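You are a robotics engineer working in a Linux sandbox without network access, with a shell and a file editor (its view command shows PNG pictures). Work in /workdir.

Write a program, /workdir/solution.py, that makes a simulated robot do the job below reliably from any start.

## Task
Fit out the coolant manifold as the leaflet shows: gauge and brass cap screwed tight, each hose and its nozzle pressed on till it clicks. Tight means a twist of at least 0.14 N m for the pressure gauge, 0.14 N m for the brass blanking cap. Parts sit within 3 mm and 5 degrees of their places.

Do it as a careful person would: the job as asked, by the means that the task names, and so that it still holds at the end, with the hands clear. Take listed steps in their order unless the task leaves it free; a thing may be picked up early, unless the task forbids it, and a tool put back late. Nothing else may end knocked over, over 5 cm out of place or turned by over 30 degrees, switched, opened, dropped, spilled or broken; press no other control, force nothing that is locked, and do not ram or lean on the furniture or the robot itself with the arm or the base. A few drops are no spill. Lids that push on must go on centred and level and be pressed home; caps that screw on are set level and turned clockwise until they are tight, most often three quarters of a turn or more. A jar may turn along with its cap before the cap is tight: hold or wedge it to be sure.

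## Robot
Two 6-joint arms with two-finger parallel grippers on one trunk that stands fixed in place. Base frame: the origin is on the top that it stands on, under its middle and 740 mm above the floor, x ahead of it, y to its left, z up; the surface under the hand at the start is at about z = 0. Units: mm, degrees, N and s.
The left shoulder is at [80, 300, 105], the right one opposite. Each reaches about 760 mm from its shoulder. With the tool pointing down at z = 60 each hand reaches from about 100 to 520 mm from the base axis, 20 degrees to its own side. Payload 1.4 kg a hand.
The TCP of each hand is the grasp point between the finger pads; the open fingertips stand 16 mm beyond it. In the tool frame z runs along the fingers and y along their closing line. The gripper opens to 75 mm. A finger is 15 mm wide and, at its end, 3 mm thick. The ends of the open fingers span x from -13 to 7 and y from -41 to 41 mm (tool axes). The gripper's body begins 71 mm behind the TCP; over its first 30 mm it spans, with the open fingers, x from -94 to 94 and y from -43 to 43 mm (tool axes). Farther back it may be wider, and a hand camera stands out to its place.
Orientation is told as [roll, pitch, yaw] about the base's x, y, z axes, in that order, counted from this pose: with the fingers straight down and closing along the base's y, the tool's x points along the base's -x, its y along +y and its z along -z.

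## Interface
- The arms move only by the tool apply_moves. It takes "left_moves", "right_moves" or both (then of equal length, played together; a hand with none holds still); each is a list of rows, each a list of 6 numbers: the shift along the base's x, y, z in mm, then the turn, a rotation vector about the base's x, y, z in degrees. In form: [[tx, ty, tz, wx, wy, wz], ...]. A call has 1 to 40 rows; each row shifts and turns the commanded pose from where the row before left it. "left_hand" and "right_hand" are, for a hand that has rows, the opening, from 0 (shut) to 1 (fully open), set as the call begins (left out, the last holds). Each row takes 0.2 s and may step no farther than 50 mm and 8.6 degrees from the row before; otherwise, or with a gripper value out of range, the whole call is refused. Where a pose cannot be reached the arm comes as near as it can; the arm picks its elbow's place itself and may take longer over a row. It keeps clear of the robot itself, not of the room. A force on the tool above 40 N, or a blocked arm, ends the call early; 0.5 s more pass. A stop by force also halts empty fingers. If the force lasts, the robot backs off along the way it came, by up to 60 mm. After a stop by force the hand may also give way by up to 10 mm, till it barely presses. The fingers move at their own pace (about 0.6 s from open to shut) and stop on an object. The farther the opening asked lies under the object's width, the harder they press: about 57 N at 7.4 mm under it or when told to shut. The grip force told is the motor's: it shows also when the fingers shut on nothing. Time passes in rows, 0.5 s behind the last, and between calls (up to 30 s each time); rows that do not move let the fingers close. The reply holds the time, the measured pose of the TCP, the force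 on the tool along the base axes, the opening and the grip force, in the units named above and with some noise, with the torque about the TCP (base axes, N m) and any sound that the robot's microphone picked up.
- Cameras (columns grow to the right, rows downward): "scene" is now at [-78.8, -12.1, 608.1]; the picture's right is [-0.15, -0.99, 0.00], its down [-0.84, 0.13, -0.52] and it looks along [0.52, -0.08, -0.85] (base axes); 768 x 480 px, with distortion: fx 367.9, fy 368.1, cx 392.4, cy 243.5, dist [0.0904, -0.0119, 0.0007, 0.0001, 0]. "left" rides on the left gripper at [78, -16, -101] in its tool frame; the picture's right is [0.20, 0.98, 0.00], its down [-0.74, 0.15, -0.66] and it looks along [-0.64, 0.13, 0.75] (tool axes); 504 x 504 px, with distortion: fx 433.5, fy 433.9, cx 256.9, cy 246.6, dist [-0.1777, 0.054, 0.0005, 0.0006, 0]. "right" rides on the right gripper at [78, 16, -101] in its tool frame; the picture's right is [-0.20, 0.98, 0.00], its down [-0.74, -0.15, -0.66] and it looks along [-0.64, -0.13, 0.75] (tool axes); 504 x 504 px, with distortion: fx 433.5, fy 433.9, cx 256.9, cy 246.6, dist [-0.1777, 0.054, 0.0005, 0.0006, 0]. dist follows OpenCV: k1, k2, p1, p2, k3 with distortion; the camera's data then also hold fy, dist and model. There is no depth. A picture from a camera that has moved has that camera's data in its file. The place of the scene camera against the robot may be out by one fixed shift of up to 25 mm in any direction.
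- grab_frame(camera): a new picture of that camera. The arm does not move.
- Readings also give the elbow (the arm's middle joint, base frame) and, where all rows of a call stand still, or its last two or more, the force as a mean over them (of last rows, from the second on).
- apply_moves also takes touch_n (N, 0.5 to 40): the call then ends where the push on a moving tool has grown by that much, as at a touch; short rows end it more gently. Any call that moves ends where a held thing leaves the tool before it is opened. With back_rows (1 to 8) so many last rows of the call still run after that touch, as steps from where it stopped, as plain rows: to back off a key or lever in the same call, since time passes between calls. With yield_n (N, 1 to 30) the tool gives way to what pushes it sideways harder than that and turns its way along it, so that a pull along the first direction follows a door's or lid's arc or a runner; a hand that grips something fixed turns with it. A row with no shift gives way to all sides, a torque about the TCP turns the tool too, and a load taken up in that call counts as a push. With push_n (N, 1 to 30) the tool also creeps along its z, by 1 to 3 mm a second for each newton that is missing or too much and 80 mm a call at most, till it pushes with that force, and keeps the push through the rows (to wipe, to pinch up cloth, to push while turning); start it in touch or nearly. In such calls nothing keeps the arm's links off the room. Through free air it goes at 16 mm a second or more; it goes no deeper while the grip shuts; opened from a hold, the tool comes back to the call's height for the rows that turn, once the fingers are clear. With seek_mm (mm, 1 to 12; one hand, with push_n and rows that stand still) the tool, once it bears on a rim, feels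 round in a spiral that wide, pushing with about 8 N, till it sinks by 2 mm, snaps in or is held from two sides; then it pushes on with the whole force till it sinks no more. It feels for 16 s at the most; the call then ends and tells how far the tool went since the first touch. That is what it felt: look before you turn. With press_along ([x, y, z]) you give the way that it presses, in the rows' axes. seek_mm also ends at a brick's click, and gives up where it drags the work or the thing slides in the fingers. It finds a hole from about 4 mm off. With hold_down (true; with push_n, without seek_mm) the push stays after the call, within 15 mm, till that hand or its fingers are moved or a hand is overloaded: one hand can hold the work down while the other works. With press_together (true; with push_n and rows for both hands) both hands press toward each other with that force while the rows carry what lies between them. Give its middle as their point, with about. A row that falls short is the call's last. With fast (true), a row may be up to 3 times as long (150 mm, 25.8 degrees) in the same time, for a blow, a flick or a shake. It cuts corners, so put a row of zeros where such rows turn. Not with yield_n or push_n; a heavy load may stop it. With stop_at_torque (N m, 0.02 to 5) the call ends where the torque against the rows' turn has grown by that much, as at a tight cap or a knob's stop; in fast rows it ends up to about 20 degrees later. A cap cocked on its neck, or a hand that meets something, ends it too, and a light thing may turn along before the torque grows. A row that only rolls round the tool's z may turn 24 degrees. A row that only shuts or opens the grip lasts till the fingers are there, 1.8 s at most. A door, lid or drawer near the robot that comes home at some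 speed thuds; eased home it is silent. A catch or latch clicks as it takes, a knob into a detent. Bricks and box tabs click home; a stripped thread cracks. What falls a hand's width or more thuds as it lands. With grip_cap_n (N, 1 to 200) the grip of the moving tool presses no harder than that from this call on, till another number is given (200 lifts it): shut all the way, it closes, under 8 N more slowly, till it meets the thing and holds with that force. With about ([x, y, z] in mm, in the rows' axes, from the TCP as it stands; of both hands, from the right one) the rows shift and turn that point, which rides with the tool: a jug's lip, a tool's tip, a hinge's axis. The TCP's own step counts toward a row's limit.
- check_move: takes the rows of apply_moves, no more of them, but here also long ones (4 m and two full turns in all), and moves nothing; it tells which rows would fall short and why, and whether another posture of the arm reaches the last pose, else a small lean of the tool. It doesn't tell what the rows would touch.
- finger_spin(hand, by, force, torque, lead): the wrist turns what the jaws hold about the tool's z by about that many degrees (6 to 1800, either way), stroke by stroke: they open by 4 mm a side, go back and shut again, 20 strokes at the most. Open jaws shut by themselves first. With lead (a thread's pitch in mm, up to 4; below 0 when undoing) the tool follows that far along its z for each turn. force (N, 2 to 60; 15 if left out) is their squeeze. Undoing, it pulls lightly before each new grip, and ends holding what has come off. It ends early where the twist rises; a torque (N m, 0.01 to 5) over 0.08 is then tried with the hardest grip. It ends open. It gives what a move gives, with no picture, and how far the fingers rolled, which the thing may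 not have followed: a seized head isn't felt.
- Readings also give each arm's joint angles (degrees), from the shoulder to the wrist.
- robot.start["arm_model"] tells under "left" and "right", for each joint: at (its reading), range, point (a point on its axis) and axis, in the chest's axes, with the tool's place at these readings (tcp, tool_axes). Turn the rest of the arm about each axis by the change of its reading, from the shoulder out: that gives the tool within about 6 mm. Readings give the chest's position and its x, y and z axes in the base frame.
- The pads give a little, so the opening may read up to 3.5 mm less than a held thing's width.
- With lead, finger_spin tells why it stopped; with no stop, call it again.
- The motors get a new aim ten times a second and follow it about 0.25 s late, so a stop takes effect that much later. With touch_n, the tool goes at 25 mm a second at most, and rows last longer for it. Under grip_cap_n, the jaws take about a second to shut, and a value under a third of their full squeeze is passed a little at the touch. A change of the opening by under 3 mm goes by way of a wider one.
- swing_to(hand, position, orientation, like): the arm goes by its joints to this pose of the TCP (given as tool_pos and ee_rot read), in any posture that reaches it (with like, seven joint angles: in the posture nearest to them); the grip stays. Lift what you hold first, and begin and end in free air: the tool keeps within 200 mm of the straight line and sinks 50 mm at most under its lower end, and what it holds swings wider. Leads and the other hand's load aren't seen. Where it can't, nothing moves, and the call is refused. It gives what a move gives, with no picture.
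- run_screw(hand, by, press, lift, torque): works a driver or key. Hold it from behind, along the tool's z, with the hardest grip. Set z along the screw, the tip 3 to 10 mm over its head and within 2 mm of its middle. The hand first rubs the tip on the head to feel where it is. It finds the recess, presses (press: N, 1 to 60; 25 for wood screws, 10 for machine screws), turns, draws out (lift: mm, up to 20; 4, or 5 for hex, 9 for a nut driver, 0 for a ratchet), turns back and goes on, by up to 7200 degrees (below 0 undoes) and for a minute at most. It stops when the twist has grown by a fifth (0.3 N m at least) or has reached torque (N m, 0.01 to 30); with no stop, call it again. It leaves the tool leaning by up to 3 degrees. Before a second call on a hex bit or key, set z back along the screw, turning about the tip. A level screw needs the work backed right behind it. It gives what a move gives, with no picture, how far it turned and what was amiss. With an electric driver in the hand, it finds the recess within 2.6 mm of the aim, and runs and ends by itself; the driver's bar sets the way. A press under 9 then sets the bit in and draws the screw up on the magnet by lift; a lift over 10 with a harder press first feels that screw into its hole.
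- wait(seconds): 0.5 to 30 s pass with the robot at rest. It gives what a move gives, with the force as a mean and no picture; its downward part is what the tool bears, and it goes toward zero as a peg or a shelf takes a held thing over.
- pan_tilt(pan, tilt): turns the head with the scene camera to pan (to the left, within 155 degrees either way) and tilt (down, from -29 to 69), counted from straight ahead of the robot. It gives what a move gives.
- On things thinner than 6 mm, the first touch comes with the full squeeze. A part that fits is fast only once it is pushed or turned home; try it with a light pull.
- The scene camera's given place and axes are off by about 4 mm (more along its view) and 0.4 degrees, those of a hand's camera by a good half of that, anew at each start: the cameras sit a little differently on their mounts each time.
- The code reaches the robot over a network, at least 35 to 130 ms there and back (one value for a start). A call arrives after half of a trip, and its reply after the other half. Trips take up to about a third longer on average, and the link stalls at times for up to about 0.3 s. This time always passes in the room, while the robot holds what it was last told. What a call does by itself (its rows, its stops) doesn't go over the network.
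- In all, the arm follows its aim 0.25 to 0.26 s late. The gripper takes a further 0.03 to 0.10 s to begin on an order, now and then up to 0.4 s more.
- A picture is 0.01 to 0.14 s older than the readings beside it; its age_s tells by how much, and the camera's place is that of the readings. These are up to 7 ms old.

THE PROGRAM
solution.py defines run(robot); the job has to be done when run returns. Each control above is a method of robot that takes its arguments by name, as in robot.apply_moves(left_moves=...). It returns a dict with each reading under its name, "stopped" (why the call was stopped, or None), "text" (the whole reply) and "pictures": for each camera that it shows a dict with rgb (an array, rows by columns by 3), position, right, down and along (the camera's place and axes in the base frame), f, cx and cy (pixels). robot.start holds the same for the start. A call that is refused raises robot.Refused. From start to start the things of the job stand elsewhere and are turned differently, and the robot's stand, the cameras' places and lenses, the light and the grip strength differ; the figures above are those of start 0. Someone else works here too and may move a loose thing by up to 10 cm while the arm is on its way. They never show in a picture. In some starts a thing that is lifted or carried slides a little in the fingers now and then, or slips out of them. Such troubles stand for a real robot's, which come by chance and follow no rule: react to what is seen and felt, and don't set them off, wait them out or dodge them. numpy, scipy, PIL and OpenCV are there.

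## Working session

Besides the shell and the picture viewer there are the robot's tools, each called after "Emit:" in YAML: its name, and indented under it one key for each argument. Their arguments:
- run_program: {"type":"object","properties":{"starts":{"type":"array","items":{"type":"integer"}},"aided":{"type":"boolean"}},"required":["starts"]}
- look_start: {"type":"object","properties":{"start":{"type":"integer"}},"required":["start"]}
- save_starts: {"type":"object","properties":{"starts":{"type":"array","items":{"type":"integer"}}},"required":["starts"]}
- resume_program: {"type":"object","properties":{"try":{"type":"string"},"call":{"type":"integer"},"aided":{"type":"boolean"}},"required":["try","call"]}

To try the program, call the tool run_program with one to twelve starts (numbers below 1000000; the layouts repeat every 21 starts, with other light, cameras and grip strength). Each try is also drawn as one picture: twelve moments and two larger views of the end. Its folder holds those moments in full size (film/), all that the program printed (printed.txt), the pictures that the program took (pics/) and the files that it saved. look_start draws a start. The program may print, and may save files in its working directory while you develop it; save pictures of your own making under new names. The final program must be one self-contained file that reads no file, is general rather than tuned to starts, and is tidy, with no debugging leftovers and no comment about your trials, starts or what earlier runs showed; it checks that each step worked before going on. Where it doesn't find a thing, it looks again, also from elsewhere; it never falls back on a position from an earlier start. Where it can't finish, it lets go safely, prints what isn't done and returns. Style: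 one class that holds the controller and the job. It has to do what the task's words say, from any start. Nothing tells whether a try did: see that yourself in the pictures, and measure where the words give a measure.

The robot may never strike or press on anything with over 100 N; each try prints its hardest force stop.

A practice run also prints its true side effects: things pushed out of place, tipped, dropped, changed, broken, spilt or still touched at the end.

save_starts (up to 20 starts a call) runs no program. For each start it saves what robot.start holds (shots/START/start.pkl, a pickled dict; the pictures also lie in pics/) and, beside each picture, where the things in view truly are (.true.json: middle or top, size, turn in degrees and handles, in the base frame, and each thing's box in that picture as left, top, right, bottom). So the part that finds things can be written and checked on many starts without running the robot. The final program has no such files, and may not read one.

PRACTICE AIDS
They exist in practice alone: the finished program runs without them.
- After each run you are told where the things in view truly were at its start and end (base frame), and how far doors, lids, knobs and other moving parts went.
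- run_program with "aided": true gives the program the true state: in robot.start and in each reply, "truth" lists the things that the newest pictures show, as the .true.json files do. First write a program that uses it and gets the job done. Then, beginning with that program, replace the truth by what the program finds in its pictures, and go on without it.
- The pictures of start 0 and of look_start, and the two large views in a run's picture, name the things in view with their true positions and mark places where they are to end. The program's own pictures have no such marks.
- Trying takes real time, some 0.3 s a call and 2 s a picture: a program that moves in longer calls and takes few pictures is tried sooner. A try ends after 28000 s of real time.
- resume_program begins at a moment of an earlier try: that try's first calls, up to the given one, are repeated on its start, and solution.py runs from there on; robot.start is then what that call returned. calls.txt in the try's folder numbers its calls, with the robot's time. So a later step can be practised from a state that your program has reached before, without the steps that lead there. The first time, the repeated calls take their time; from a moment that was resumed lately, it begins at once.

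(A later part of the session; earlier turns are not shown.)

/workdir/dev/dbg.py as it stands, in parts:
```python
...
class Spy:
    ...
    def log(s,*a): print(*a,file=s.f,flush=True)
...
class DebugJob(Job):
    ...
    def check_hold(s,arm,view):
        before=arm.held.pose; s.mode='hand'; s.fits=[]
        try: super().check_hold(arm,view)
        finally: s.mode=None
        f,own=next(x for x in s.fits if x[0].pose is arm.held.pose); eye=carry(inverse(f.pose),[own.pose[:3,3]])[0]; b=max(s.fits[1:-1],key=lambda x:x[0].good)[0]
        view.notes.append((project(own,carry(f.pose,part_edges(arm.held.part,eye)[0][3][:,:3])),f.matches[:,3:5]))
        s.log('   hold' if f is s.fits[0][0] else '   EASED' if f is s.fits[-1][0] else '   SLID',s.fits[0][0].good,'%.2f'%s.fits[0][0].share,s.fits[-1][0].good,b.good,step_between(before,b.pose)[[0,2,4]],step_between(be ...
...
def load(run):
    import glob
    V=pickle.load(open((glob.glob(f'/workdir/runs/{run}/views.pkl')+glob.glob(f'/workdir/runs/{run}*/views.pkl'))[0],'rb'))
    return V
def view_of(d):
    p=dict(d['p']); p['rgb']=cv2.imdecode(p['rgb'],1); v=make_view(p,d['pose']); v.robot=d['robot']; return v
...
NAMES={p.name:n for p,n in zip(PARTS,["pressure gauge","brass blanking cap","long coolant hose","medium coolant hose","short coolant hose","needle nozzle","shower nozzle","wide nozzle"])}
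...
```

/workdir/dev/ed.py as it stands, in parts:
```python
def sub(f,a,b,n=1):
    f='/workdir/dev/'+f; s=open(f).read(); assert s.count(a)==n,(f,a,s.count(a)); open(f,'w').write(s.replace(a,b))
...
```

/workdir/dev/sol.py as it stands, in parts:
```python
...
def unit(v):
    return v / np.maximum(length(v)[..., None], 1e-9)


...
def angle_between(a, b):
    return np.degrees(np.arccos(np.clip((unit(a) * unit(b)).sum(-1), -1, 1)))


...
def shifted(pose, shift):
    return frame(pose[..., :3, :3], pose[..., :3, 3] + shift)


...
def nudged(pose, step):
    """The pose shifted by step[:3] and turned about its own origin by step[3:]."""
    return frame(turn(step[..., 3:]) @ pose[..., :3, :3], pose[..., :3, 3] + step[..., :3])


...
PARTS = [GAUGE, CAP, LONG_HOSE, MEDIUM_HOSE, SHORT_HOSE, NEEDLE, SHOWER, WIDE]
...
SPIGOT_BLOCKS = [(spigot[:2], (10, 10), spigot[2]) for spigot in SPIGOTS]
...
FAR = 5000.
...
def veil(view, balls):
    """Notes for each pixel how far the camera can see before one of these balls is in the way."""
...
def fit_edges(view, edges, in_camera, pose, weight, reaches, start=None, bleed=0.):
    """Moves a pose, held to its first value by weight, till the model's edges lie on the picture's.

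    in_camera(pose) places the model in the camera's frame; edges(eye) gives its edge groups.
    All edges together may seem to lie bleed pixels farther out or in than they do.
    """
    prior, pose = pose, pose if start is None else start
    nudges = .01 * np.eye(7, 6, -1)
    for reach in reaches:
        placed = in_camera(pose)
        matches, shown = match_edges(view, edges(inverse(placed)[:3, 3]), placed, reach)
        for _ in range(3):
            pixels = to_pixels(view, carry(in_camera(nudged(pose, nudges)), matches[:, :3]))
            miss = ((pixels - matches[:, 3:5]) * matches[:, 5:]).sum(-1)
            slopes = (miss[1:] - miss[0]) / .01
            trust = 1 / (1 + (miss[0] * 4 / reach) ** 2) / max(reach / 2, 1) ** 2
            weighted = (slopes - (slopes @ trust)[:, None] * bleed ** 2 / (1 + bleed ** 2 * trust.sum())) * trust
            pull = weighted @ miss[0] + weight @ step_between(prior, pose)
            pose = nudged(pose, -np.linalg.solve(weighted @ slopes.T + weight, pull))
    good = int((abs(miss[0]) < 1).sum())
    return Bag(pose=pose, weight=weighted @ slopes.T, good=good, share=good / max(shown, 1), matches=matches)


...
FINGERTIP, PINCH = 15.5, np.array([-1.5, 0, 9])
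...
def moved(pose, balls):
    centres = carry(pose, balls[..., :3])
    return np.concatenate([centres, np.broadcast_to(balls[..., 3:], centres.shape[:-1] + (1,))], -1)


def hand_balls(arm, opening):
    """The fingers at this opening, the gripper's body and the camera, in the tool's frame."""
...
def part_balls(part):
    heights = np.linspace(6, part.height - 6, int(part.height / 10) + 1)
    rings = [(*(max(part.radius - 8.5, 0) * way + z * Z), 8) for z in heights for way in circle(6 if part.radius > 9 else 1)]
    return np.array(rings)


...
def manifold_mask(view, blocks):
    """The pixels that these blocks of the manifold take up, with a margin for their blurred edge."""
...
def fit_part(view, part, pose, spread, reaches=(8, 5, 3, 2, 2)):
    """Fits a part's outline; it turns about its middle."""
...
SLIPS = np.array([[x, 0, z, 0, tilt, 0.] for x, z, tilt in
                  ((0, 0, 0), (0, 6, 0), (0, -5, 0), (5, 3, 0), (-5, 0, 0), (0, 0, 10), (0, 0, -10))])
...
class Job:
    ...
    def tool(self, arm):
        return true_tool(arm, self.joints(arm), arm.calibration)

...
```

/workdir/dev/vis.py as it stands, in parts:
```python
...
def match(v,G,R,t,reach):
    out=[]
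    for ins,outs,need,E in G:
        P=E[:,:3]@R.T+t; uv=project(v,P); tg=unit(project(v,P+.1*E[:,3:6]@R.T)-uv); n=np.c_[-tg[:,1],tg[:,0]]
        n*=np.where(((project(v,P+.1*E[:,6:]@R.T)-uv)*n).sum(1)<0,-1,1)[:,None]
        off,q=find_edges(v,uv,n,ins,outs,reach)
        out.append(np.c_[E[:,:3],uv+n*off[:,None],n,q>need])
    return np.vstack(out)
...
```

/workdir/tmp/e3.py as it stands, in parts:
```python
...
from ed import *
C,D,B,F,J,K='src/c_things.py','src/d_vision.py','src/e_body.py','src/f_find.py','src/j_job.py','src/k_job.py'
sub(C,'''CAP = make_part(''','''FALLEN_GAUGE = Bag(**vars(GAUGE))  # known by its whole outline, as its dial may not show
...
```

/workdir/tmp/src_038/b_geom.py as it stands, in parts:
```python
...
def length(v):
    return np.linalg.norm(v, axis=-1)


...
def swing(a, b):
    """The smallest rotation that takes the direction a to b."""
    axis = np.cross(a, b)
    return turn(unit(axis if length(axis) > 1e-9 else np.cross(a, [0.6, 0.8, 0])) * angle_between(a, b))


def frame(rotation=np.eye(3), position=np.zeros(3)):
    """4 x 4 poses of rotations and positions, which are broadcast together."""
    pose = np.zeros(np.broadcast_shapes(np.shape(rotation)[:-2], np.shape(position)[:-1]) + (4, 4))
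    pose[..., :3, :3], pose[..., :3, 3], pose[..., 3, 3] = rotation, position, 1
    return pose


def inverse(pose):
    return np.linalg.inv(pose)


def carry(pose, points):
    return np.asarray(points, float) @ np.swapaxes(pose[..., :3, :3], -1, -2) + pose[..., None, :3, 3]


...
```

```bash
cd /workdir/dev; cat > t60.py <<'EOF'
import glob,re
for f in sorted(glob.glob('/workdir/runs/0[23]*/log.txt')):
    if f.split('/')[3][:3]<'026': continue
    L=open(f).read().split('\n'); part=''; view=None; seq=[]
    for l in L:
        if 'LOCATE' in l: part=l.split()[2]
        m=re.match(r'\d+ view (\d+)',l)
        if m: view=m.group(1)
        if 'grasped' in l: seq.append(('g',l.strip()))
        if re.match(r'   (hold|SLID|EASED)',l):
            t=re.search(r"\], (\d+), -?[\d.]+\)",l); seq.append(('h',l.split()[0],part,view,t and int(t.group(1)),l))
    g=''
    for i,s in enumerate(seq):
        if s[0]=='g': g=s[1][8:]
        if s[0]=='h' and s[1]=='SLID' and s[4] is not None:
            nxt=[]
            for x in seq[i+1:]:
                if x[0]=='g': break
                nxt.append(x[4])
            print(f.split('/')[3].replace('_start',':'),s[2][:5],g,'v'+s[3],' '.join(s[5].split('foot')[0].split()[1:5]),re.findall(r'\[[^\]]*\]',s[5])[1],'tilt',s[4],nxt[:4])
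EOF
python3 t60.py
```

```text
028:11 showe lean 46 h 28 v85 31 0.44 44 [ [ 2.6 -2.4  9.4] tilt 1 [9, 2]
028:11 showe lean 46 h 28 v86 29 0.46 54 [-2.4 [-2.4  2.5 -7.1] tilt 9 [2]
028:11 showe lean 46 h 28 v87 33 0.47 45 [ [ 0.6 -0.7 -0.1] tilt 2 []
028:11 wide lean 5 h 10 v93 21 0.64 33 [ [ 2.5 -3.7  2.3] tilt 1 [2, 1, 7, 7]
028:11 wide lean 5 h 10 v95 19 0.54 33 [0.5 [0.5 0.4 5.3] tilt 1 [7, 7]
028:13 needl lean 130 h 6 v196 15 0.58 32 [-2.2 [-2.2  2.6  8.8] tilt 103 []
028:13 needl lean 129 h 6 v221 15 0.36 31 [1.5 [1.5 2.6 9.7] tilt 103 [81]
028:13 needl lean 120 h 7 v240 4 0.08 47 [0.4 [0.4 3.  0.7] tilt 91 []
028:13 needl lean 129 h 6 v248 15 0.43 30 [-0.7 [-0.7  0.2 15.8] tilt 89 []
028:13 needl lean 75 h 8 v280 40 0.62 68 [-1. [-1.   2.5 -1.2] tilt 89 []
028:18 brass lean 0 h 11 v39 11 0.32 21 [-1.9 [-1.9  1.7 -1.6] tilt 1 [1]
028:19 brass lean 9 h 11 v40 8 0.22 25 [-3.4 [-3.4  9.4 -1.4] tilt 2 [1]
028:19 brass lean 9 h 11 v41 4 0.09 44 [-2.8 [-2.8  2.   2.8] tilt 1 []
028:2 needl lean -36 h 13 v78 17 1.00 27 [0.9 [0.9 1.9 8.6] tilt 1 [8]
028:2 wide lean -18 h 12 v95 9 0.35 24 [ [ 0.9 -2.4 -0.6] tilt 1 [2]
028:3 showe lean 45 h 26 v81 29 0.46 41 [-1.8 [-1.8  5.2  4.9] tilt 0 [5]
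029:10 mediu lean 54 h 43 v62 65 0.51 85 [-0. [-0.   1.1  2.7] tilt 0 [3]
029:10 wide lean 42 h 13 v97 26 0.54 38 [-2. [-2.   4.2  2.3] tilt 1 [2]
029:14 wide lean 43 h 13 v152 22 0.48 42 [ [ 1.8 -4.9 -3.1] tilt 1 [2, 2]
029:15 needl lean 23 h 14 v76 41 0.53 77 [0.8 [0.8 0.7 2.7] tilt 0 [3, 3]
029:17 showe lean 45 h 28 v167 30 0.44 42 [-1.4 [-1.4  4.3  4.2] tilt 1 [4]
029:20 mediu lean 55 h 37 v54 27 0.27 76 [-2.9 [-2.9  0.8  3.1] tilt 0 [3, 3]
029:8 long lean 52 h 55 v48 9 0.20 24 [ [ 4.2 -4.9  5.6] tilt 1 [6, 0]
029:8 long lean 52 h 55 v49 56 0.34 113 [-2.6 [-2.6  4.9 -5.3] tilt 6 [0]
029:9 showe lean 44 h 28 v75 20 0.30 35 [0.8 [0.8 0.1 5. ] tilt 1 [5]
030:11 brass lean 25 h 13 v28 27 0.75 38 [0.1 [0.1 0.4 1.9] tilt 5 []
031:1 press lean 0 h 26 v15 16 0.31 56 [-1.8 [-1.8  8.5  0.1] tilt 0 [2, 1]
031:13 brass lean 0 h 11 v20 9 0.29 16 [0.2 [0.2 0.5 8.5] tilt 1 [8]
031:13 short lean 47 h 33 v54 28 0.64 44 [-0. [-0.   0.8  2.1] tilt 1 [2]
031:13 needl lean 27 h 10 v82 41 0.57 65 [-4.1 [-4.1  6.4  0. ] tilt 1 [1, 1]
031:14 needl lean 22 h 13 v431 49 0.67 64 [-0.7 [-0.7  0.5 -3.6] tilt 1 [3]
031:14 wide lean 44 h 13 v613 27 0.61 42 [ [ 0.5 -0.2 -1.4] tilt 1 [3]
031:17 showe lean 45 h 28 v402 31 0.46 47 [ [ 0.7 -1.   1.9] tilt 1 [1]
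031:17 showe lean 45 h 28 v403 31 0.47 46 [-0.2 [-0.2  0.2 -0.4] tilt 1 []
031:19 wide lean 31 h 13 v98 8 0.24 32 [-1.7 [-1.7  2.3 -2.9] tilt 3 [0]
031:4 brass lean -21 h 13 v41 19 0.56 28 [-6.1 [-6.1  3.4 -8.8] tilt 1 [9]
031:4 brass lean -21 h 13 v42 20 0.56 33 [ [ -2.4  -1.7 -12.5] tilt 9 []
031:6 brass lean 0 h 11 v36 9 0.28 21 [ [ 1.2 -0.1  8. ] tilt 2 [9]
034:21 brass lean 0 h 11 v21 4 0.13 13 [ [ 0.6 -0.7  8.7] tilt 1 [8]
034:21 showe lean 52 h 26 v72 31 0.53 51 [ [ 1.5 -3.  -1. ] tilt 2 [1]
034:21 wide lean 42 h 10 v81 28 0.64 40 [-1.8 [-1.8  2.5 -2.2] tilt 1 [3]
034:22 showe lean -44 h 28 v324 13 0.52 26 [ [ 1.7 -2.2  0.1] tilt 9 [8, 8, 8, 9]
034:23 needl lean -35 h 13 v75 23 1.00 35 [1.6 [1.6 0.5 7.8] tilt 1 [8]
034:23 wide lean -31 h 10 v91 7 0.44 16 [-1.1 [-1.1  3.2  3.6] tilt 1 [4, 4, 4]
034:24 press lean 0 h 26 v13 2 0.04 55 [0.9 [0.9 3.6 1.1] tilt 1 [1]
034:24 showe lean 45 h 28 v76 32 0.48 45 [-0.4 [-0.4  1.5  2.5] tilt 1 [2]
034:24 showe lean 45 h 28 v77 26 0.38 40 [ [ 0.4 -0.   1. ] tilt 2 []
034:25 brass lean -22 h 13 v31 17 0.49 33 [ [ -4.9  -0.4 -14.9] tilt 1 [10]
034:25 wide lean -33 h 10 v101 7 0.41 20 [-0.1 [-0.1 -0.6  0.2] tilt 0 [1]
034:26 showe lean 42 h 26 v85 36 0.54 51 [0.3 [0.3 0.4 3.2] tilt 0 [3]
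034:28 short lean 40 h 32 v67 33 0.65 51 [-0. [-0.   0.9  2.4] tilt 1 [3]
034:31 mediu lean 55 h 33 v55 43 0.43 63 [-1.2 [-1.2  1.7 -0.9] tilt 1 [1]
034:38 wide lean -19 h 12 v86 11 0.46 24 [-0.2 [-0.2  1.4  2.9] tilt 1 [3]
035:42 long lean 20 h 57 v305 51 0.48 74 [1.4 [1.4 0.7 0.8] tilt 1 [0]
035:42 mediu lean 45 h 31 v331 8 0.28 21 [-3.1 [-3.1  4.2  5.1] tilt 0 [6]
035:42 mediu lean 45 h 31 v332 17 0.24 44 [-0.7 [-0.7  3.4  1.9] tilt 6 []
035:42 mediu lean 152 h 21 v348 6 0.15 20 [-2.2 [-2.2  3.4  2.7] tilt 103 []
035:44 press lean 148 h 21 v42 26 0.96 48 [ [ 0.5 -3.   1. ] tilt 179 [103]
035:44 long lean -66 h 55 v121 58 0.52 86 [-1.6 [-1.6  4.3 -0.6] tilt 90 [79]
035:44 mediu lean 106 h 27 v148 50 0.66 68 [ [ 0.3 -0.2 -1.3] tilt 95 []
035:44 mediu lean 74 h 45 v155 53 0.45 70 [-1. [-1.   2.6  1.1] tilt 1 [2]
035:45 brass lean 0 h 11 v213 4 0.12 22 [-0.1 [-0.1  1.8  1.9] tilt 1 [2]
035:45 wide lean 34 h 27 v228 21 0.37 46 [-3.7 [-3.7  0.  -0.4] tilt 0 []
035:48 brass lean 0 h 11 v46 15 0.42 24 [ [ 1.3 -0.7 10.6] tilt 1 [10]
035:48 showe lean 42 h 30 v112 16 0.24 34 [-0.7 [-0.7  0.2 -5.3] tilt 1 [5, 5]
035:50 press lean 56 h 26 v27 19 0.32 29 [ [ 2.1 -4.8 -0. ] tilt 4 []
035:50 long lean 52 h 52 v58 15 0.41 24 [-1.3 [-1.3 -1.7  3.5] tilt 0 []
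035:51 short lean 63 h 24 v74 2 0.03 27 [ [ 2.2 -9.  21.5] tilt 27 [100]
035:51 short lean 63 h 24 v75 16 0.23 43 [ [ 0.3 -3.8  5.1] tilt 100 []
035:51 short lean -61 h 33 v103 19 0.42 33 [0.8 [0.8 6.8 5.6] tilt 1 [7]
035:51 showe lean 45 h 26 v118 34 0.52 47 [-1.4 [-1.4 -0.4  5.6] tilt 0 [5, 6, 6]
035:51 wide lean 76 h 10 v130 3 0.07 18 [0.5 [0.5 0.4 1.8] tilt 16 [12, 5, 3, 7]
035:51 wide lean 76 h 10 v131 22 0.47 33 [-0.8 [-0.8 -0.8  6.9] tilt 12 [5, 3, 7, 7]
035:51 wide lean 76 h 10 v133 14 0.33 25 [ [ 1.1 -3.4  5. ] tilt 3 [7, 7, 7, 95]
035:51 wide lean 63 h 9 v145 11 0.28 23 [-3.6 [-3.6  6.   1.4] tilt 30 [28, 9, 10, 10]
035:51 wide lean 63 h 9 v146 19 0.42 29 [ [ 1.6 -5.9 18.1] tilt 28 [9, 10, 10, 11]
035:53 brass lean 0 h 11 v163 11 0.33 20 [-1.8 [-1.8  2.4  2.3] tilt 0 [2]
035:53 long lean -54 h 39 v205 70 0.60 94 [-2.5 [-2.5  3.3 -1.4] tilt 90 [1, 1, 15, 4]
035:53 long lean -54 h 39 v208 6 0.06 85 [ [ -2.7  -6.3 -11.2] tilt 15 [4, 1, 3, 1]
035:53 long lean -54 h 39 v209 24 0.20 76 [-0.8 [-0.8  1.7  3. ] tilt 4 [1, 3, 1]
035:53 wide lean 5 h 10 v390 27 0.60 42 [1.5 [1.5 0.2 5.8] tilt 1 [7, 7]
035:57 long lean -69 h 51 v254 38 0.34 70 [-5.8 [-5.8  0.6 -1.6] tilt 90 [2, 1]
035:57 needl lean 85 h 8 v299 11 0.20 19 [-0.6 [-0.6  0.3  3.1] tilt 1 [2, 2, 3, 65]
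035:57 needl lean 85 h 8 v303 13 0.22 31 [ [ -2.1   7.2 -14.3] tilt 65 []
037:42 mediu lean 108 h 41 v312 61 0.70 82 [-0.4 [-0.4  1.6 -1.6] tilt 95 []
037:42 short lean 26 h 32 v332 42 0.55 61 [ [ 1.3 -3.   2. ] tilt 1 [1]
037:43 brass lean -44 h 14 v38 9 0.24 35 [-1.5 [-1.5  3.8  5.6] tilt 18 []
037:43 brass lean 0 h 11 v45 12 0.38 20 [-3.4 [-3.4  3.7 -1.2] tilt 1 [1]
037:45 needl lean 27 h 12 v278 48 0.64 70 [ [ 1.6 -2.7 -0.5] tilt 1 [0]
037:46 short lean 96 h 33 v112 53 0.63 69 [-0.1 [-0.1  4.2  0.4] tilt 91 [90]
037:51 showe lean 46 h 28 v98 30 0.45 45 [ [ 1.5 -3.5  0.8] tilt 1 [1, 9, 1]
037:51 showe lean 46 h 28 v99 26 0.41 42 [ [ 2.2 -2.2  7.8] tilt 1 [9, 1]
037:51 showe lean 46 h 28 v100 25 0.41 41 [-1.9 [-1.9  1.8 -7.8] tilt 9 [1]
037:51 showe lean 46 h 28 v101 25 0.40 44 [ [ 0.4 -0.7 -0.5] tilt 1 []
037:53 wide lean 5 h 10 v142 28 0.62 44 [ [ 4.9 -3.9  2.3] tilt 0 [4, 3]
037:55 mediu lean -62 h 66 v174 26 0.41 42 [-1.1 [-1.1 -0.8 -1.4] tilt 1 []
037:55 short lean 50 h 32 v188 38 0.60 51 [0.1 [0.1 0.1 0.7] tilt 1 [0]
037:55 wide lean 39 h 11 v213 27 0.59 39 [-2.9 [-2.9  4.7  2.6] tilt 1 [3, 2]
038:80 showe lean 44 h 26 v81 36 0.55 36 54 [-0.1  0.8  2.3] tilt 2 [1]
038:81 brass lean -19 h 10 v35 17 0.49 17 26 [ -4.5   1.2 -13.2] tilt 2 [11]
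039:63 long lean 24 h 49 v43 63 0.61 70 92 [ 0.9 -3.2 -0.4] tilt 1 [1, 1, 1]
039:65 needl lean -33 h 13 v74 10 0.67 10 22 [ -1.4  -1.2 -11.4] tilt 1 [12, 13, 11, 13]
039:68 brass lean 0 h 11 v22 8 0.24 9 22 [0.2 3.2 9. ] tilt 2 [11]
039:68 mediu lean 55 h 42 v49 52 0.53 53 69 [0.7 0.8 2.4] tilt 0 [2, 2, 2]
039:82 short lean -45 h 32 v28 19 0.53 19 29 [3.2 8.  9.8] tilt 91 [10]
```

```bash
cd /workdir/dev; grep -n -B1 "SLID 17\|SLID 8 " ../runs/038_start81/log.txt ../runs/039_start68/log.txt | grep view | cut -c1-70; grep -B3 -A22 "SLID 8 " ../runs/039_start68/log.txt | sed 's/ M \[[^]]*\]//; s/press_along.*-1\]//' | cut -c1-150
```

```text
../runs/038_start81/log.txt-295-248 view 35 right - 
../runs/039_start68/log.txt-152-132 view 22 right placed [ 0.3  0.1 -0
   stroke (np.float64(330.0), np.float64(90.0))
  131 r 30  t 258.0 p [  -3.  -101.8   89.6] up [ 0.1 -0.2] F [-0.5  0.3 -1. ] o 24.7 49.8 
132 view 22 right placed [ 0.3  0.1 -0.   0.2 -0.1  0. ]
   SLID 8 0.24 9 22 [0.2 3.2 9. ] [0.2 3.2 9. ] foot [ -1.  -98.6  66.7] ('true', [289.0, -319.0, 75.0], 2, 175.0)
  133 r 6  t 259.9 p [  -4.3 -106.7   67.9] up [-0.1  0.8] F [ 0.3  0.2 -0.5] o 24.7 49.9 
  134 r 1  t 260.7 p [  -4.6 -105.8   67.2] up [0.1 0.2] F [ 1.3  1.1 -1. ] o 24.7 50.2 
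135 view 23 right placed [ 0.2 -0.  -0.3  0.2  0.   0.1]
   hold 15 0.38 14 15 [ 0.  -0.2 -1.4] [-0. -0. -0.] foot [  -0.5 -100.4   44.7] ('true', [288.0, -321.0, 53.0], 11, 175.0)
  136 r 12 {'push_n': 5, '} t 263.9 p [  -3.1 -105.2   60. ] up [-0.3 -0.1] F [0.2 0.7 4.3] o 24.7 49.5 
  137 r 25 {'stop_at_torque': 0.14, 'push_n': 4, '} t 269.4 p [  3.3 -95.3  60.1] up [-0.7  0.3] F [ 0.6 -0.2  6.1] o 24.7 50.3 
  138 r 3  t 270.6 p [  2.9 -95.7  60.3] up [0.3 0.1] F [0.3 0.4 1.2] o 24.7 49.6 
  139 r 1 {'right_hand': 0.58} t 271.3 p [  2.1 -94.8  59.4] up [0.5 0.1] F [-1.2 -0.9 -1.1] o 43.9 0.0 
  140 r 25  t 276.9 p [  -2.6 -105.3   59.5] up [-0.7  0.5] F [0.2 0.1 0.4] o 43.9 0.0 
  141 r 1  t 277.6 p [  -4.5 -104.2   60.5] up [-0.1 -0.1] F [-1.   0.1 -0.5] o 43.9 0.0 
  142 r 1  t 278.4 p [  -4.3 -105.4   60.3] up [-0.1 -0. ] F [-0.8  0.7 -0.6] o 43.9 0.2 
  143 r 1 {'right_hand': 0.0} t 279.3 p [  -4.  -105.4   60.3] up [-0.1  0. ] F [ 0.1 -0.7  0.2] o 25.1 49.5 
  144 r 25 {'stop_at_torque': 0.14} t 287.0 p [  3.7 -95.8  59.7] up [-0.3  0. ] F [1.6 1.  1.6] o 25.2 50.3 
  145 r 1 {'right_hand': 0.58} t 287.9 p [  3.6 -95.3  59.6] up [-0.3  0. ] F [-0.1  1.   0.5] o 44.1 0.0 
  146 r 25  t 293.5 p [  -6.  -103.5   59.3] up [0.4 0.3] F [-0.1  0.5 -0.1] o 44.1 0.0 
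  147 r 1  t 294.2 p [  -4.8 -105.    59.1] up [ 0.2 -0.4] F [-0.8  0.4 -0.2] o 44.1 0.0 
  148 r 1 {'right_hand': 0.0} t 295.2 p [  -4.1 -105.2   59. ] up [-0.1  0. ] F [ 1.4 -0.3  0.9] o 25.3 50.3 
  149 r 25 {'stop_at_torque': 0.14} t 304.0 p [  3.9 -94.   58.6] up [0.3 0.4] F [-0.5 -0.2  0. ] o 24.9 50.2 
  150 r 1 {'right_hand': 0.58} t 304.9 p [  4.  -94.2  58.6] up [0.3 0.5] F [0.2 0.1 0.3] o 44.1 0.1 
  151 r 25  t 310.5 p [  -4.2 -106.2   59.2] up [-0.6  0. ] F [-1.3  0.6  0.3] o 44.1 0.1 
  152 r 1  t 311.2 p [  -5.8 -105.    58.8] up [ 0.2 -0.3] F [0.  0.  0.5] o 44.1 0.0 
  153 r 1  t 312.0 p [  -5.3 -105.2   58.3] up [ 0.2 -0.2] F [-0.2 -0.   0.5] o 44.1 0.1 
```

```bash
cd /workdir/dev; cat > t61.py <<'EOF'
"""collects the hold checks of aided runs: prior pose, view, truth"""
from dbg import *
import glob,re
def arr(s): return np.array([float(x) for x in s.split()])
out=[]
for f in sorted(glob.glob('/workdir/runs/03[4-9]*/log.txt')):
    run=f.split('/')[3]
    if not os.path.exists(f'/workdir/runs/{run}/views.pkl'): continue
    L=open(f).read().split('\n'); V=None; state=None; up=None; first=False; lean=''; held=None
    for l in L:
        if l.startswith('STATE'): state=l.split()[1]
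        m=re.match(r'\d+ view (\d+)',l)
        if m: k=int(m.group(1))
        m=re.search(r' up \[(.*?)\]',l)
        if m: up=arr(m.group(1))
        if 'grasped' in l: first=True; lean=l.split()[2]
        if re.match(r'   (hold|SLID|EASED)',l):
            t=re.search(r"\('true', \[(.*?)\], (\d+), -?[\d.]+\)",l); was=first; first=False
            if not t or up is None or length(up)>6: continue
            b=re.findall(r'\[([^\]]*)\]',l); step=arr(b[1]); foot=arr(b[2]); centre=[float(x) for x in t.group(1).split(',')]
            V=V or load(run); d=V[k]
            name=next((n for n,v in NAMES.items() if v in d['alltruth'] and d['alltruth'][v]['centre']==centre),None)
            if not name or not any(x['name']==NAMES[name] for x in d['truth']): continue
            part=next(p for p in PARTS if p.name==name); T=d['tool']
            axis=np.r_[np.radians(up),0]; axis[2]=np.sqrt(1-axis@axis)
            pose=inverse(T)@frame(swing(Z,axis),foot); pose[:3,3]-=[step[0],0,step[1]]
            out.append(dict(run=run,k=k,state=state,name=name,prior=pose,first=was,lean=lean,kind=l.split()[0],step=step,tilt=int(t.group(2)),centre=carry(d['toworld'],[centre])[0],d={x:d[x] for x in('p','pose','robot','tool','opening','kind','placed')}))
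pickle.dump(out,open('/workdir/tmp/holds.pkl','wb')); print(len(out), sum(o['kind']=='SLID' for o in out), os.path.getsize('/workdir/tmp/holds.pkl')/1e6)
EOF
time python3 t61.py; sed -n 1,60p src/b_geom.py | grep -A12 "def nudged\|def step_between\|def aligned"; df -h /workdir | tail -1; nproc
```

```text
1053 28 168.623526
def aligned(pose, axis, position):
    """The pose with its z turned to this axis the shortest way, at this position."""
    return frame(swing(pose[:3, 2], axis) @ pose[:3, :3], position)


def nudged(pose, step):
    """The pose shifted by step[:3] and turned about its own origin by step[3:]."""
    return frame(turn(step[..., 3:]) @ pose[..., :3, :3], pose[..., :3, 3] + step[..., :3])


def step_between(start, end):
/dev/vda        252G   12G   70G  15% /
2
real	0m1.500s
user	0m0.993s
sys	0m0.528s
```

```bash
cd /workdir/dev; grep -n "\.matches" sol.py; python3 - <<'EOF'
from ed import *
sub('src/d_vision.py','''    good = int((abs(miss[0]) < 1).sum())
    return Bag(pose=pose, weight=weighted @ slopes.T, good=good, share=good / max(shown, 1), matches=matches)
''','''    hits = matches[abs(miss[0]) < 1, 3:5]
    return Bag(pose=pose, weight=weighted @ slopes.T, hits=hits, good=len(hits), share=len(hits) / max(shown, 1))
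''')
s=open('dbg.py').read().replace('f.matches[:,3:5]','f.hits'); open('dbg.py','w').write(s)
EOF
sh build.sh; cat > t62.py <<'EOF'
"""candidate fits for each hold check"""
from dbg import *
from multiprocessing import Pool
R=pickle.load(open('/workdir/tmp/holds.pkl','rb'))
def own_view(o):
    st=pickle.load(open(f"/workdir/runs/{o['run']}/{o['state']}",'rb')); d=o['d']; view=view_of(d); view.tool=d['tool']
    arm=st['arms'][d['kind']=='right']; part=next(p for p in PARTS if p.name==o['name'])
    things=[t for t in st['loose']+st['fitted'] if t.sure and t.part.name!=part.name]
    veil(view,np.vstack([view.robot]+[moved(t.pose,part_balls(t.part)) for t in things])+[0,0,0,1])
    own=Bag(**{**vars(view),'pose':inverse(view.tool)@view.pose,'depth':view.depth.copy()})
    return view,own,arm,part,things
def one(o):
    view,own,arm,part,things=own_view(o); d=o['d']
    view.depth[:]=FAR; base=view_of(d); own.depth=base.depth.copy()
    # as hand_view veils: hand, held part and known things
    alike=[moved(inverse(view.tool)@t.pose,part_balls(t.part)+[0,0,0,2]) for t in things if t.part.colour==part.colour]
    veil(own,np.vstack([hand_balls(arm,d['opening']),*alike]))
    own.depth[(own.depth<FAR)|manifold_mask(view,SPIGOT_BLOCKS*(part.colour=='orange'))]=0
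    prior=o['prior']; F={}
    F['steady']=steady=fit_part(own,part,prior,(1.5,.7,1.5,.5,.6,.5) if o['first'] else np.full(6,.1),(7,4,3,2,2))
    F['eased']=fit_part(own,part,steady.pose,(.6,.4,.6,.4,1.5,.4),(7,4,3,2,2))
    F['eased0']=fit_part(own,part,steady.pose,(.8,.5,.8,.3,.4,.3),(7,4,3,2,2))
    pinch=frame(position=PINCH); down=view.tool[:3,:3].T@-Z
    F['slid']=[fit_part(own,part,p,(4,1,4,1,6,1),(10,6,4,3,2,2)) for p in nudged(pinch,SLIPS)@inverse(pinch)@prior]
    F['shift']=[fit_part(own,part,shifted(prior,s),(3,.8,3,.3,.4,.3),(10,6,4,3,2,2)) for s in [0*down,4*down,8*down,-4*down]]
    return F
if __name__=='__main__':
    with Pool(2) as p: F=p.map(one,R,20)
    for o in R: o['tool']=o['d']['tool']; o['placed']=o['d']['placed']; del o['d']
    pickle.dump((R,F),open('/workdir/tmp/holdfits.pkl','wb'))
EOF
grep -n -A14 "^def veil\|^def make_view" src/d_vision.py | head -70
```

```text
7:def make_view(picture, pose):
8-    """The picture, balanced on the green of the bench, with a soft map for each colour of the job."""
9-    rgb = picture["rgb"].astype(np.float32)
10-    some = rgb[::4, ::4].reshape(-1, 3) + 4
11-    red, blue = np.log(some[:, 0] / some[:, 1]), np.log(some[:, 2] / some[:, 1])
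12-    bench = (abs(red + .275) < .225) & (abs(blue + .185) < .215) & (red + blue < -.2) & (some[:, 1] > 45)
13-    if bench.sum() > 300:
14-        cast = np.exp([-.21 - np.median(red[bench]), 0, -.16 - np.median(blue[bench])])
15-        rgb *= (cast * 110 / np.median(some[bench, 1])).astype(np.float32)
16-    soft = cv2.GaussianBlur(rgb, (0, 0), .6) + 5
17-    red, blue, light = np.log(soft[..., 0] / soft[..., 1]), np.log(soft[..., 2] / soft[..., 1]), np.log(soft.mean(2))
18-    maps = dict(bench=ramp(red, -.03, -.12) * ramp(red, -.6, -.45) * ramp(blue, .02, -.06) * ramp(blue, -.5, -.35),
19-                blue=ramp(blue, .12, .32) * ramp(red, -.15, -.35),
20-                orange=ramp(red, .28, .44) * ramp(blue, -.2, -.4), warm=ramp(red - blue, .2, .5),
21-                brass=ramp(blue, -.4, -.65) * ramp(red, .52, .38) * ramp(red, -.15, -.05),
--
59:def veil(view, balls):
60-    """Notes for each pixel how far the camera can see before one of these balls is in the way."""
61-    seen = moved(inverse(view.pose), balls)
62-    seen = seen[seen[:, 2] > np.maximum(seen[:, 3], length(seen[:, :2]) / 2)]
63-    seen = seen[np.argsort(-length(seen[:, :3]))]
64-    across = unit(np.cross(seen[:, :3], Y))
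65-    rims = circle(12)[:, :2] @ np.stack([across, np.cross(unit(seen[:, :3]), across)], 1) * seen[:, None, 3:]
66-    view.depth[:] = FAR
67-    for ball, rim in zip(seen, to_pixels(view, seen[:, None, :3] + 1.04 * rims)):
68-        cv2.fillConvexPoly(view.depth, rim.round().astype(np.int32), float(length(ball[:3]) - ball[3] / 2))
69-
70-
71-def sample(image, pixels, outside=0):
72-    grid = pixels.astype(np.float32).reshape(-1, pixels.shape[-2], 2)
73-    if not grid.size:
```

```bash
cd /workdir/dev; export OMP_NUM_THREADS=1; time python3 t62.py; cat > t63.py <<'EOF'
from dbg import *
R,F=pickle.load(open('/workdir/tmp/holdfits.pkl','rb'))
def cells(f,c=4): return len(np.unique((f.hits/c).round(),axis=0))
def pick(fits,n,a=1.2,b=5): 
    return next(f for f in fits if a*n(f)+b>=max(n(g) for g in fits))
G=lambda f:f.good
best=lambda fs,n:max(fs,key=n)
rules={'prior':lambda f,o:Bag(pose=o['prior']),
 'now':lambda f,o:pick([f['steady'],f['eased'],best(f['slid'],G)],G),
 'cells':lambda f,o:pick([f['steady'],f['eased'],best(f['slid'],cells)],cells),
 'shift':lambda f,o:pick([f['steady'],f['eased0'],best(f['shift'],G),best(f['slid'],G)],G),
 'shift+cells':lambda f,o:pick([f['steady'],f['eased0'],best(f['shift'],cells),best(f['slid'],cells)],cells),
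 'shift+cells6':lambda f,o:pick([f['steady'],f['eased0'],best(f['shift'],cells),best(f['slid'],cells)],lambda f:cells(f,6),1.2,4),
 'shift+cells 1.3 7':lambda f,o:pick([f['steady'],f['eased0'],best(f['shift'],cells),best(f['slid'],cells)],cells,1.3,7),
 'noturn':lambda f,o:pick([f['steady'],f['eased0'],best(f['shift'],cells)],cells),
}
def errs(o,pose):
    part=next(p for p in PARTS if p.name==o['name']); T=o['tool']@pose
    e=carry(T,[Z*part.height/2])[0]-o['centre']
    return abs(angle_between(T[:3,2],Z)-o['tilt']),length(e[:2]),e[2]
if __name__=='__main__':
  for n,r in rules.items():
    E=np.array([errs(o,r(f,o).pose) for o,f in zip(R,F)]); P=np.array([o['placed'] for o in R]); tilted=np.array([o['tilt']>4 for o in R])
    print(f'{n:18s} upright: tilt>3: {(E[~tilted,0]>3).sum()} >6: {(E[~tilted,0]>6).sum()} of {(~tilted).sum()} | tilted: >3: {(E[tilted,0]>3).sum()} >6 {(E[tilted,0]>6).sum()} of {tilted.sum()} | placed lateral>2.2: {(E[P,1]>2.2).sum()} >3 {(E[P,1]>3).sum()} mean {E[P,1].mean():.2f}; z>4: {(abs(E[P,2]-np.median(E[P,2]))>4).sum()} of {P.sum()}')
EOF
python3 t63.py
```

```text
prior              upright: tilt>3: 4 >6: 0 of 1031 | tilted: >3: 21 >6 17 of 22 | placed lateral>2.2: 322 >3 309 mean 11.34; z>4: 1 of 332
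now                upright: tilt>3: 12 >6: 8 of 1031 | tilted: >3: 20 >6 16 of 22 | placed lateral>2.2: 321 >3 309 mean 11.31; z>4: 1 of 332
cells              upright: tilt>3: 8 >6: 3 of 1031 | tilted: >3: 21 >6 17 of 22 | placed lateral>2.2: 321 >3 309 mean 11.30; z>4: 1 of 332
shift              upright: tilt>3: 7 >6: 3 of 1031 | tilted: >3: 21 >6 17 of 22 | placed lateral>2.2: 321 >3 309 mean 11.31; z>4: 1 of 332
shift+cells        upright: tilt>3: 4 >6: 0 of 1031 | tilted: >3: 21 >6 17 of 22 | placed lateral>2.2: 321 >3 309 mean 11.30; z>4: 1 of 332
shift+cells6       upright: tilt>3: 5 >6: 1 of 1031 | tilted: >3: 21 >6 17 of 22 | placed lateral>2.2: 321 >3 309 mean 11.30; z>4: 1 of 332
shift+cells 1.3 7  upright: tilt>3: 4 >6: 0 of 1031 | tilted: >3: 21 >6 17 of 22 | placed lateral>2.2: 321 >3 309 mean 11.30; z>4: 1 of 332
noturn             upright: tilt>3: 4 >6: 0 of 1031 | tilted: >3: 21 >6 17 of 22 | placed lateral>2.2: 321 >3 309 mean 11.30; z>4: 1 of 332
real	2m17.585s
user	4m24.952s
sys	0m5.472s
```

```bash
cd /workdir/dev; cat > t64.py <<'EOF'
from t63 import *
W={}
for o in R:
    if o['run'] not in W:
        V=load(o['run']); T=V[-1]['alltruth']; g,c=[np.array(T[n]['centre']) for n in ('pressure gauge','brass blanking cap')]
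        W[o['run']]=(inverse(frame(np.c_[np.cross(unit((g-c)*[1,1,0]),Z),unit((g-c)*[1,1,0]),Z],(g+c)/2*[1,1,0])) if abs(length((g-c)[:2])-200)<2 else None,V)
    w,V=W[o['run']]
    if w is None: o['placed']=False
    else: o['centre']=carry(w,[V[o['k']]['alltruth'][NAMES[o['name']]]['centre']])[0]
pickle.dump((R,F),open('/workdir/tmp/holdfits.pkl','wb'))
EOF
python3 t64.py; python3 t63.py; cat > t65.py <<'EOF'
from t63 import *
for o,f in zip(R,F):
    e={n:errs(o,rules[n](f,o).pose) for n in('prior','now','shift+cells')}
    if o['tilt']>4 and '65' not in o['run'] or max(e['now'][0],e['shift+cells'][0])>3 and o['tilt']<=4 or o['placed'] and e['shift+cells'][1]>3.2:
        print(o['run'].replace('_start',':'),o['k'],o['name'][:5],o['lean'],'tilt',o['tilt'],'P' if o['placed'] else '-',*[np.array(v) for v in e.values()],[cells(x) for x in (f['steady'],f['eased0'],best(f['shift'],cells),best(f['slid'],cells))])
EOF
python3 t65.py
```

```text
prior              upright: tilt>3: 4 >6: 0 of 1031 | tilted: >3: 21 >6 17 of 22 | placed lateral>2.2: 45 >3 15 mean 1.35; z>4: 1 of 312
now                upright: tilt>3: 12 >6: 8 of 1031 | tilted: >3: 20 >6 16 of 22 | placed lateral>2.2: 41 >3 12 mean 1.34; z>4: 0 of 312
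cells              upright: tilt>3: 8 >6: 3 of 1031 | tilted: >3: 21 >6 17 of 22 | placed lateral>2.2: 40 >3 11 mean 1.33; z>4: 0 of 312
shift              upright: tilt>3: 7 >6: 3 of 1031 | tilted: >3: 21 >6 17 of 22 | placed lateral>2.2: 41 >3 12 mean 1.34; z>4: 0 of 312
shift+cells        upright: tilt>3: 4 >6: 0 of 1031 | tilted: >3: 21 >6 17 of 22 | placed lateral>2.2: 40 >3 11 mean 1.33; z>4: 0 of 312
shift+cells6       upright: tilt>3: 5 >6: 1 of 1031 | tilted: >3: 21 >6 17 of 22 | placed lateral>2.2: 40 >3 11 mean 1.33; z>4: 0 of 312
shift+cells 1.3 7  upright: tilt>3: 4 >6: 0 of 1031 | tilted: >3: 21 >6 17 of 22 | placed lateral>2.2: 40 >3 11 mean 1.33; z>4: 0 of 312
noturn             upright: tilt>3: 4 >6: 0 of 1031 | tilted: >3: 21 >6 17 of 22 | placed lateral>2.2: 40 >3 11 mean 1.33; z>4: 0 of 312
034:21 22 brass 0 tilt 8 P [ 7.9  1.8 -1. ] [ 7.9  1.8 -1. ] [ 7.9  1.8 -1. ] [15, 15, 17, 17]
034:21 71 showe 52 tilt 1 P [ 0.1  5.6 -1.3] [ 0.   3.5 -0.1] [ 0.   3.5 -0.1] [28, 26, 25, 28]
034:23 75 needl -35 tilt 1 - [ 0.1  1.4 -1.3] [ 6.4  1.4 -1.1] [ 0.1  1.4 -1.3] [22, 23, 23, 25]
034:23 76 needl -35 tilt 8 - [ 7.7  1.1 -1.1] [ 7.7  1.1 -1.1] [ 7.7  1.1 -1.1] [23, 23, 23, 23]
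034:23 92 wide  -31 tilt 4 - [ 3.9  0.5 -4.8] [ 3.9  0.5 -4.8] [ 3.9  0.5 -4.8] [11, 11, 14, 15]
034:23 93 wide  -31 tilt 4 - [ 3.9  0.6 -4.4] [ 3.9  0.6 -4.4] [ 3.9  0.6 -4.4] [10, 10, 12, 13]
034:23 94 wide  -31 tilt 4 - [ 3.8  1.1 -4.4] [ 3.8  1.1 -4.4] [ 3.8  1.1 -4.4] [10, 10, 11, 12]
034:29 46 long  53 tilt 0 - [ 0.9  1.9 -0.6] [7.6 6.  3.3] [ 0.9  2.1 -1.6] [5, 8, 10, 13]
034:30 23 brass 0 tilt 0 - [ 0.4  0.9 -0.6] [ 9.7  0.9 -1.2] [ 0.4  1.1 -2.4] [7, 7, 10, 14]
037:46 33 brass -19 tilt 13 - [11.8  0.8  3.7] [11.8  0.8  3.7] [11.8  0.8  3.7] [28, 29, 31, 31]
037:51 100 showe 46 tilt 9 - [ 8.8  1.6 -0.7] [ 1.5  2.1 -0.4] [ 8.8  1.7 -0.7] [27, 26, 33, 37]
037:51 101 showe 46 tilt 1 - [ 0.6  3.5 -0.3] [ 6.8  2.6 -0.6] [ 0.5  6.5 -1.6] [23, 24, 32, 42]
037:53 50 brass 147 tilt 180 - [179.2   0.9  15.1] [179.    0.9  14.9] [179.2   0.9   1.7] [11, 11, 15, 19]
037:53 142 wide  5 tilt 0 - [0.6 6.  2. ] [6.5 4.  2.5] [0.5 0.9 6.4] [20, 20, 37, 37]
037:53 143 wide  5 tilt 4 P [3.3 0.7 0.6] [3.3 0.7 0.6] [3.3 0.7 0.6] [35, 36, 36, 38]
037:55 102 press 150 tilt 180 - [179.6   1.3  31. ] [179.6   1.3  31. ] [179.6   1.3  31. ] [0, 0, 2, 5]
037:55 213 wide  39 tilt 1 - [ 0.5  1.2 -1.7] [ 6.3  2.5 -2.9] [ 0.5  0.3 -1.8] [22, 23, 29, 31]
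038:75 98 wide  42 tilt 5 P [ 4.3  4.3 -0.1] [4.4 3.5 0.1] [4.4 3.5 0.1] [28, 28, 28, 27]
038:75 99 wide  42 tilt 6 - [ 5.2  4.1 -0.6] [ 5.2  4.1 -0.6] [ 5.2  4.1 -0.6] [25, 25, 25, 27]
038:75 100 wide  42 tilt 5 - [ 4.8  3.8 -1.3] [ 4.8  3.8 -1.3] [ 4.8  3.8 -1.3] [26, 25, 25, 28]
038:75 101 wide  42 tilt 5 - [ 4.7  3.1 -0.5] [ 4.7  3.1 -0.5] [ 4.7  3.1 -0.5] [26, 27, 26, 28]
038:77 73 long  33 tilt 2 P [ 2.   5.1 -2.5] [ 2.   5.1 -2.5] [ 2.   5.1 -2.5] [56, 58, 58, 61]
038:78 42 long  36 tilt 2 P [ 1.7  3.2 -0.9] [ 1.7  3.2 -0.9] [ 1.7  3.2 -0.9] [74, 73, 76, 86]
038:78 43 long  36 tilt 2 P [ 1.7  3.8 -1.2] [ 1.7  3.8 -1.2] [ 1.7  3.8 -1.2] [73, 73, 80, 82]
038:80 47 long  24 tilt 1 P [ 0.   3.3 -1.8] [ 0.   3.3 -1.8] [ 0.   3.3 -1.8] [74, 75, 73, 76]
038:81 35 brass -19 tilt 2 - [ 1.5  1.9 -0.2] [13.1  3.1 -3.4] [ 1.4  1.5 -0.8] [16, 16, 16, 22]
038:81 36 brass -19 tilt 11 - [10.3  4.5 -2.1] [ 9.6  3.  -2.3] [10.3  2.8 -2.2] [1, 24, 26, 26]
038:82 100 short 57 tilt 7 - [1.  0.9 2.6] [1.  0.9 2.6] [1.  0.9 2.6] [39, 40, 41, 40]
039:65 74 needl -33 tilt 1 P [ 0.6  2.  -1.5] [10.2  4.1 -2. ] [ 0.6  1.9 -1.5] [10, 9, 12, 15]
039:68 23 brass 0 tilt 11 P [10.8  1.6 -0.3] [10.8  1.6 -0.3] [10.8  1.6 -0.3] [13, 14, 13, 15]
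039:82 29 short -45 tilt 10 - [ 9.6  3.5 -3.4] [ 9.6  3.5 -3.4] [ 9.6  3.5 -3.4] [17, 17, 17, 20]
```

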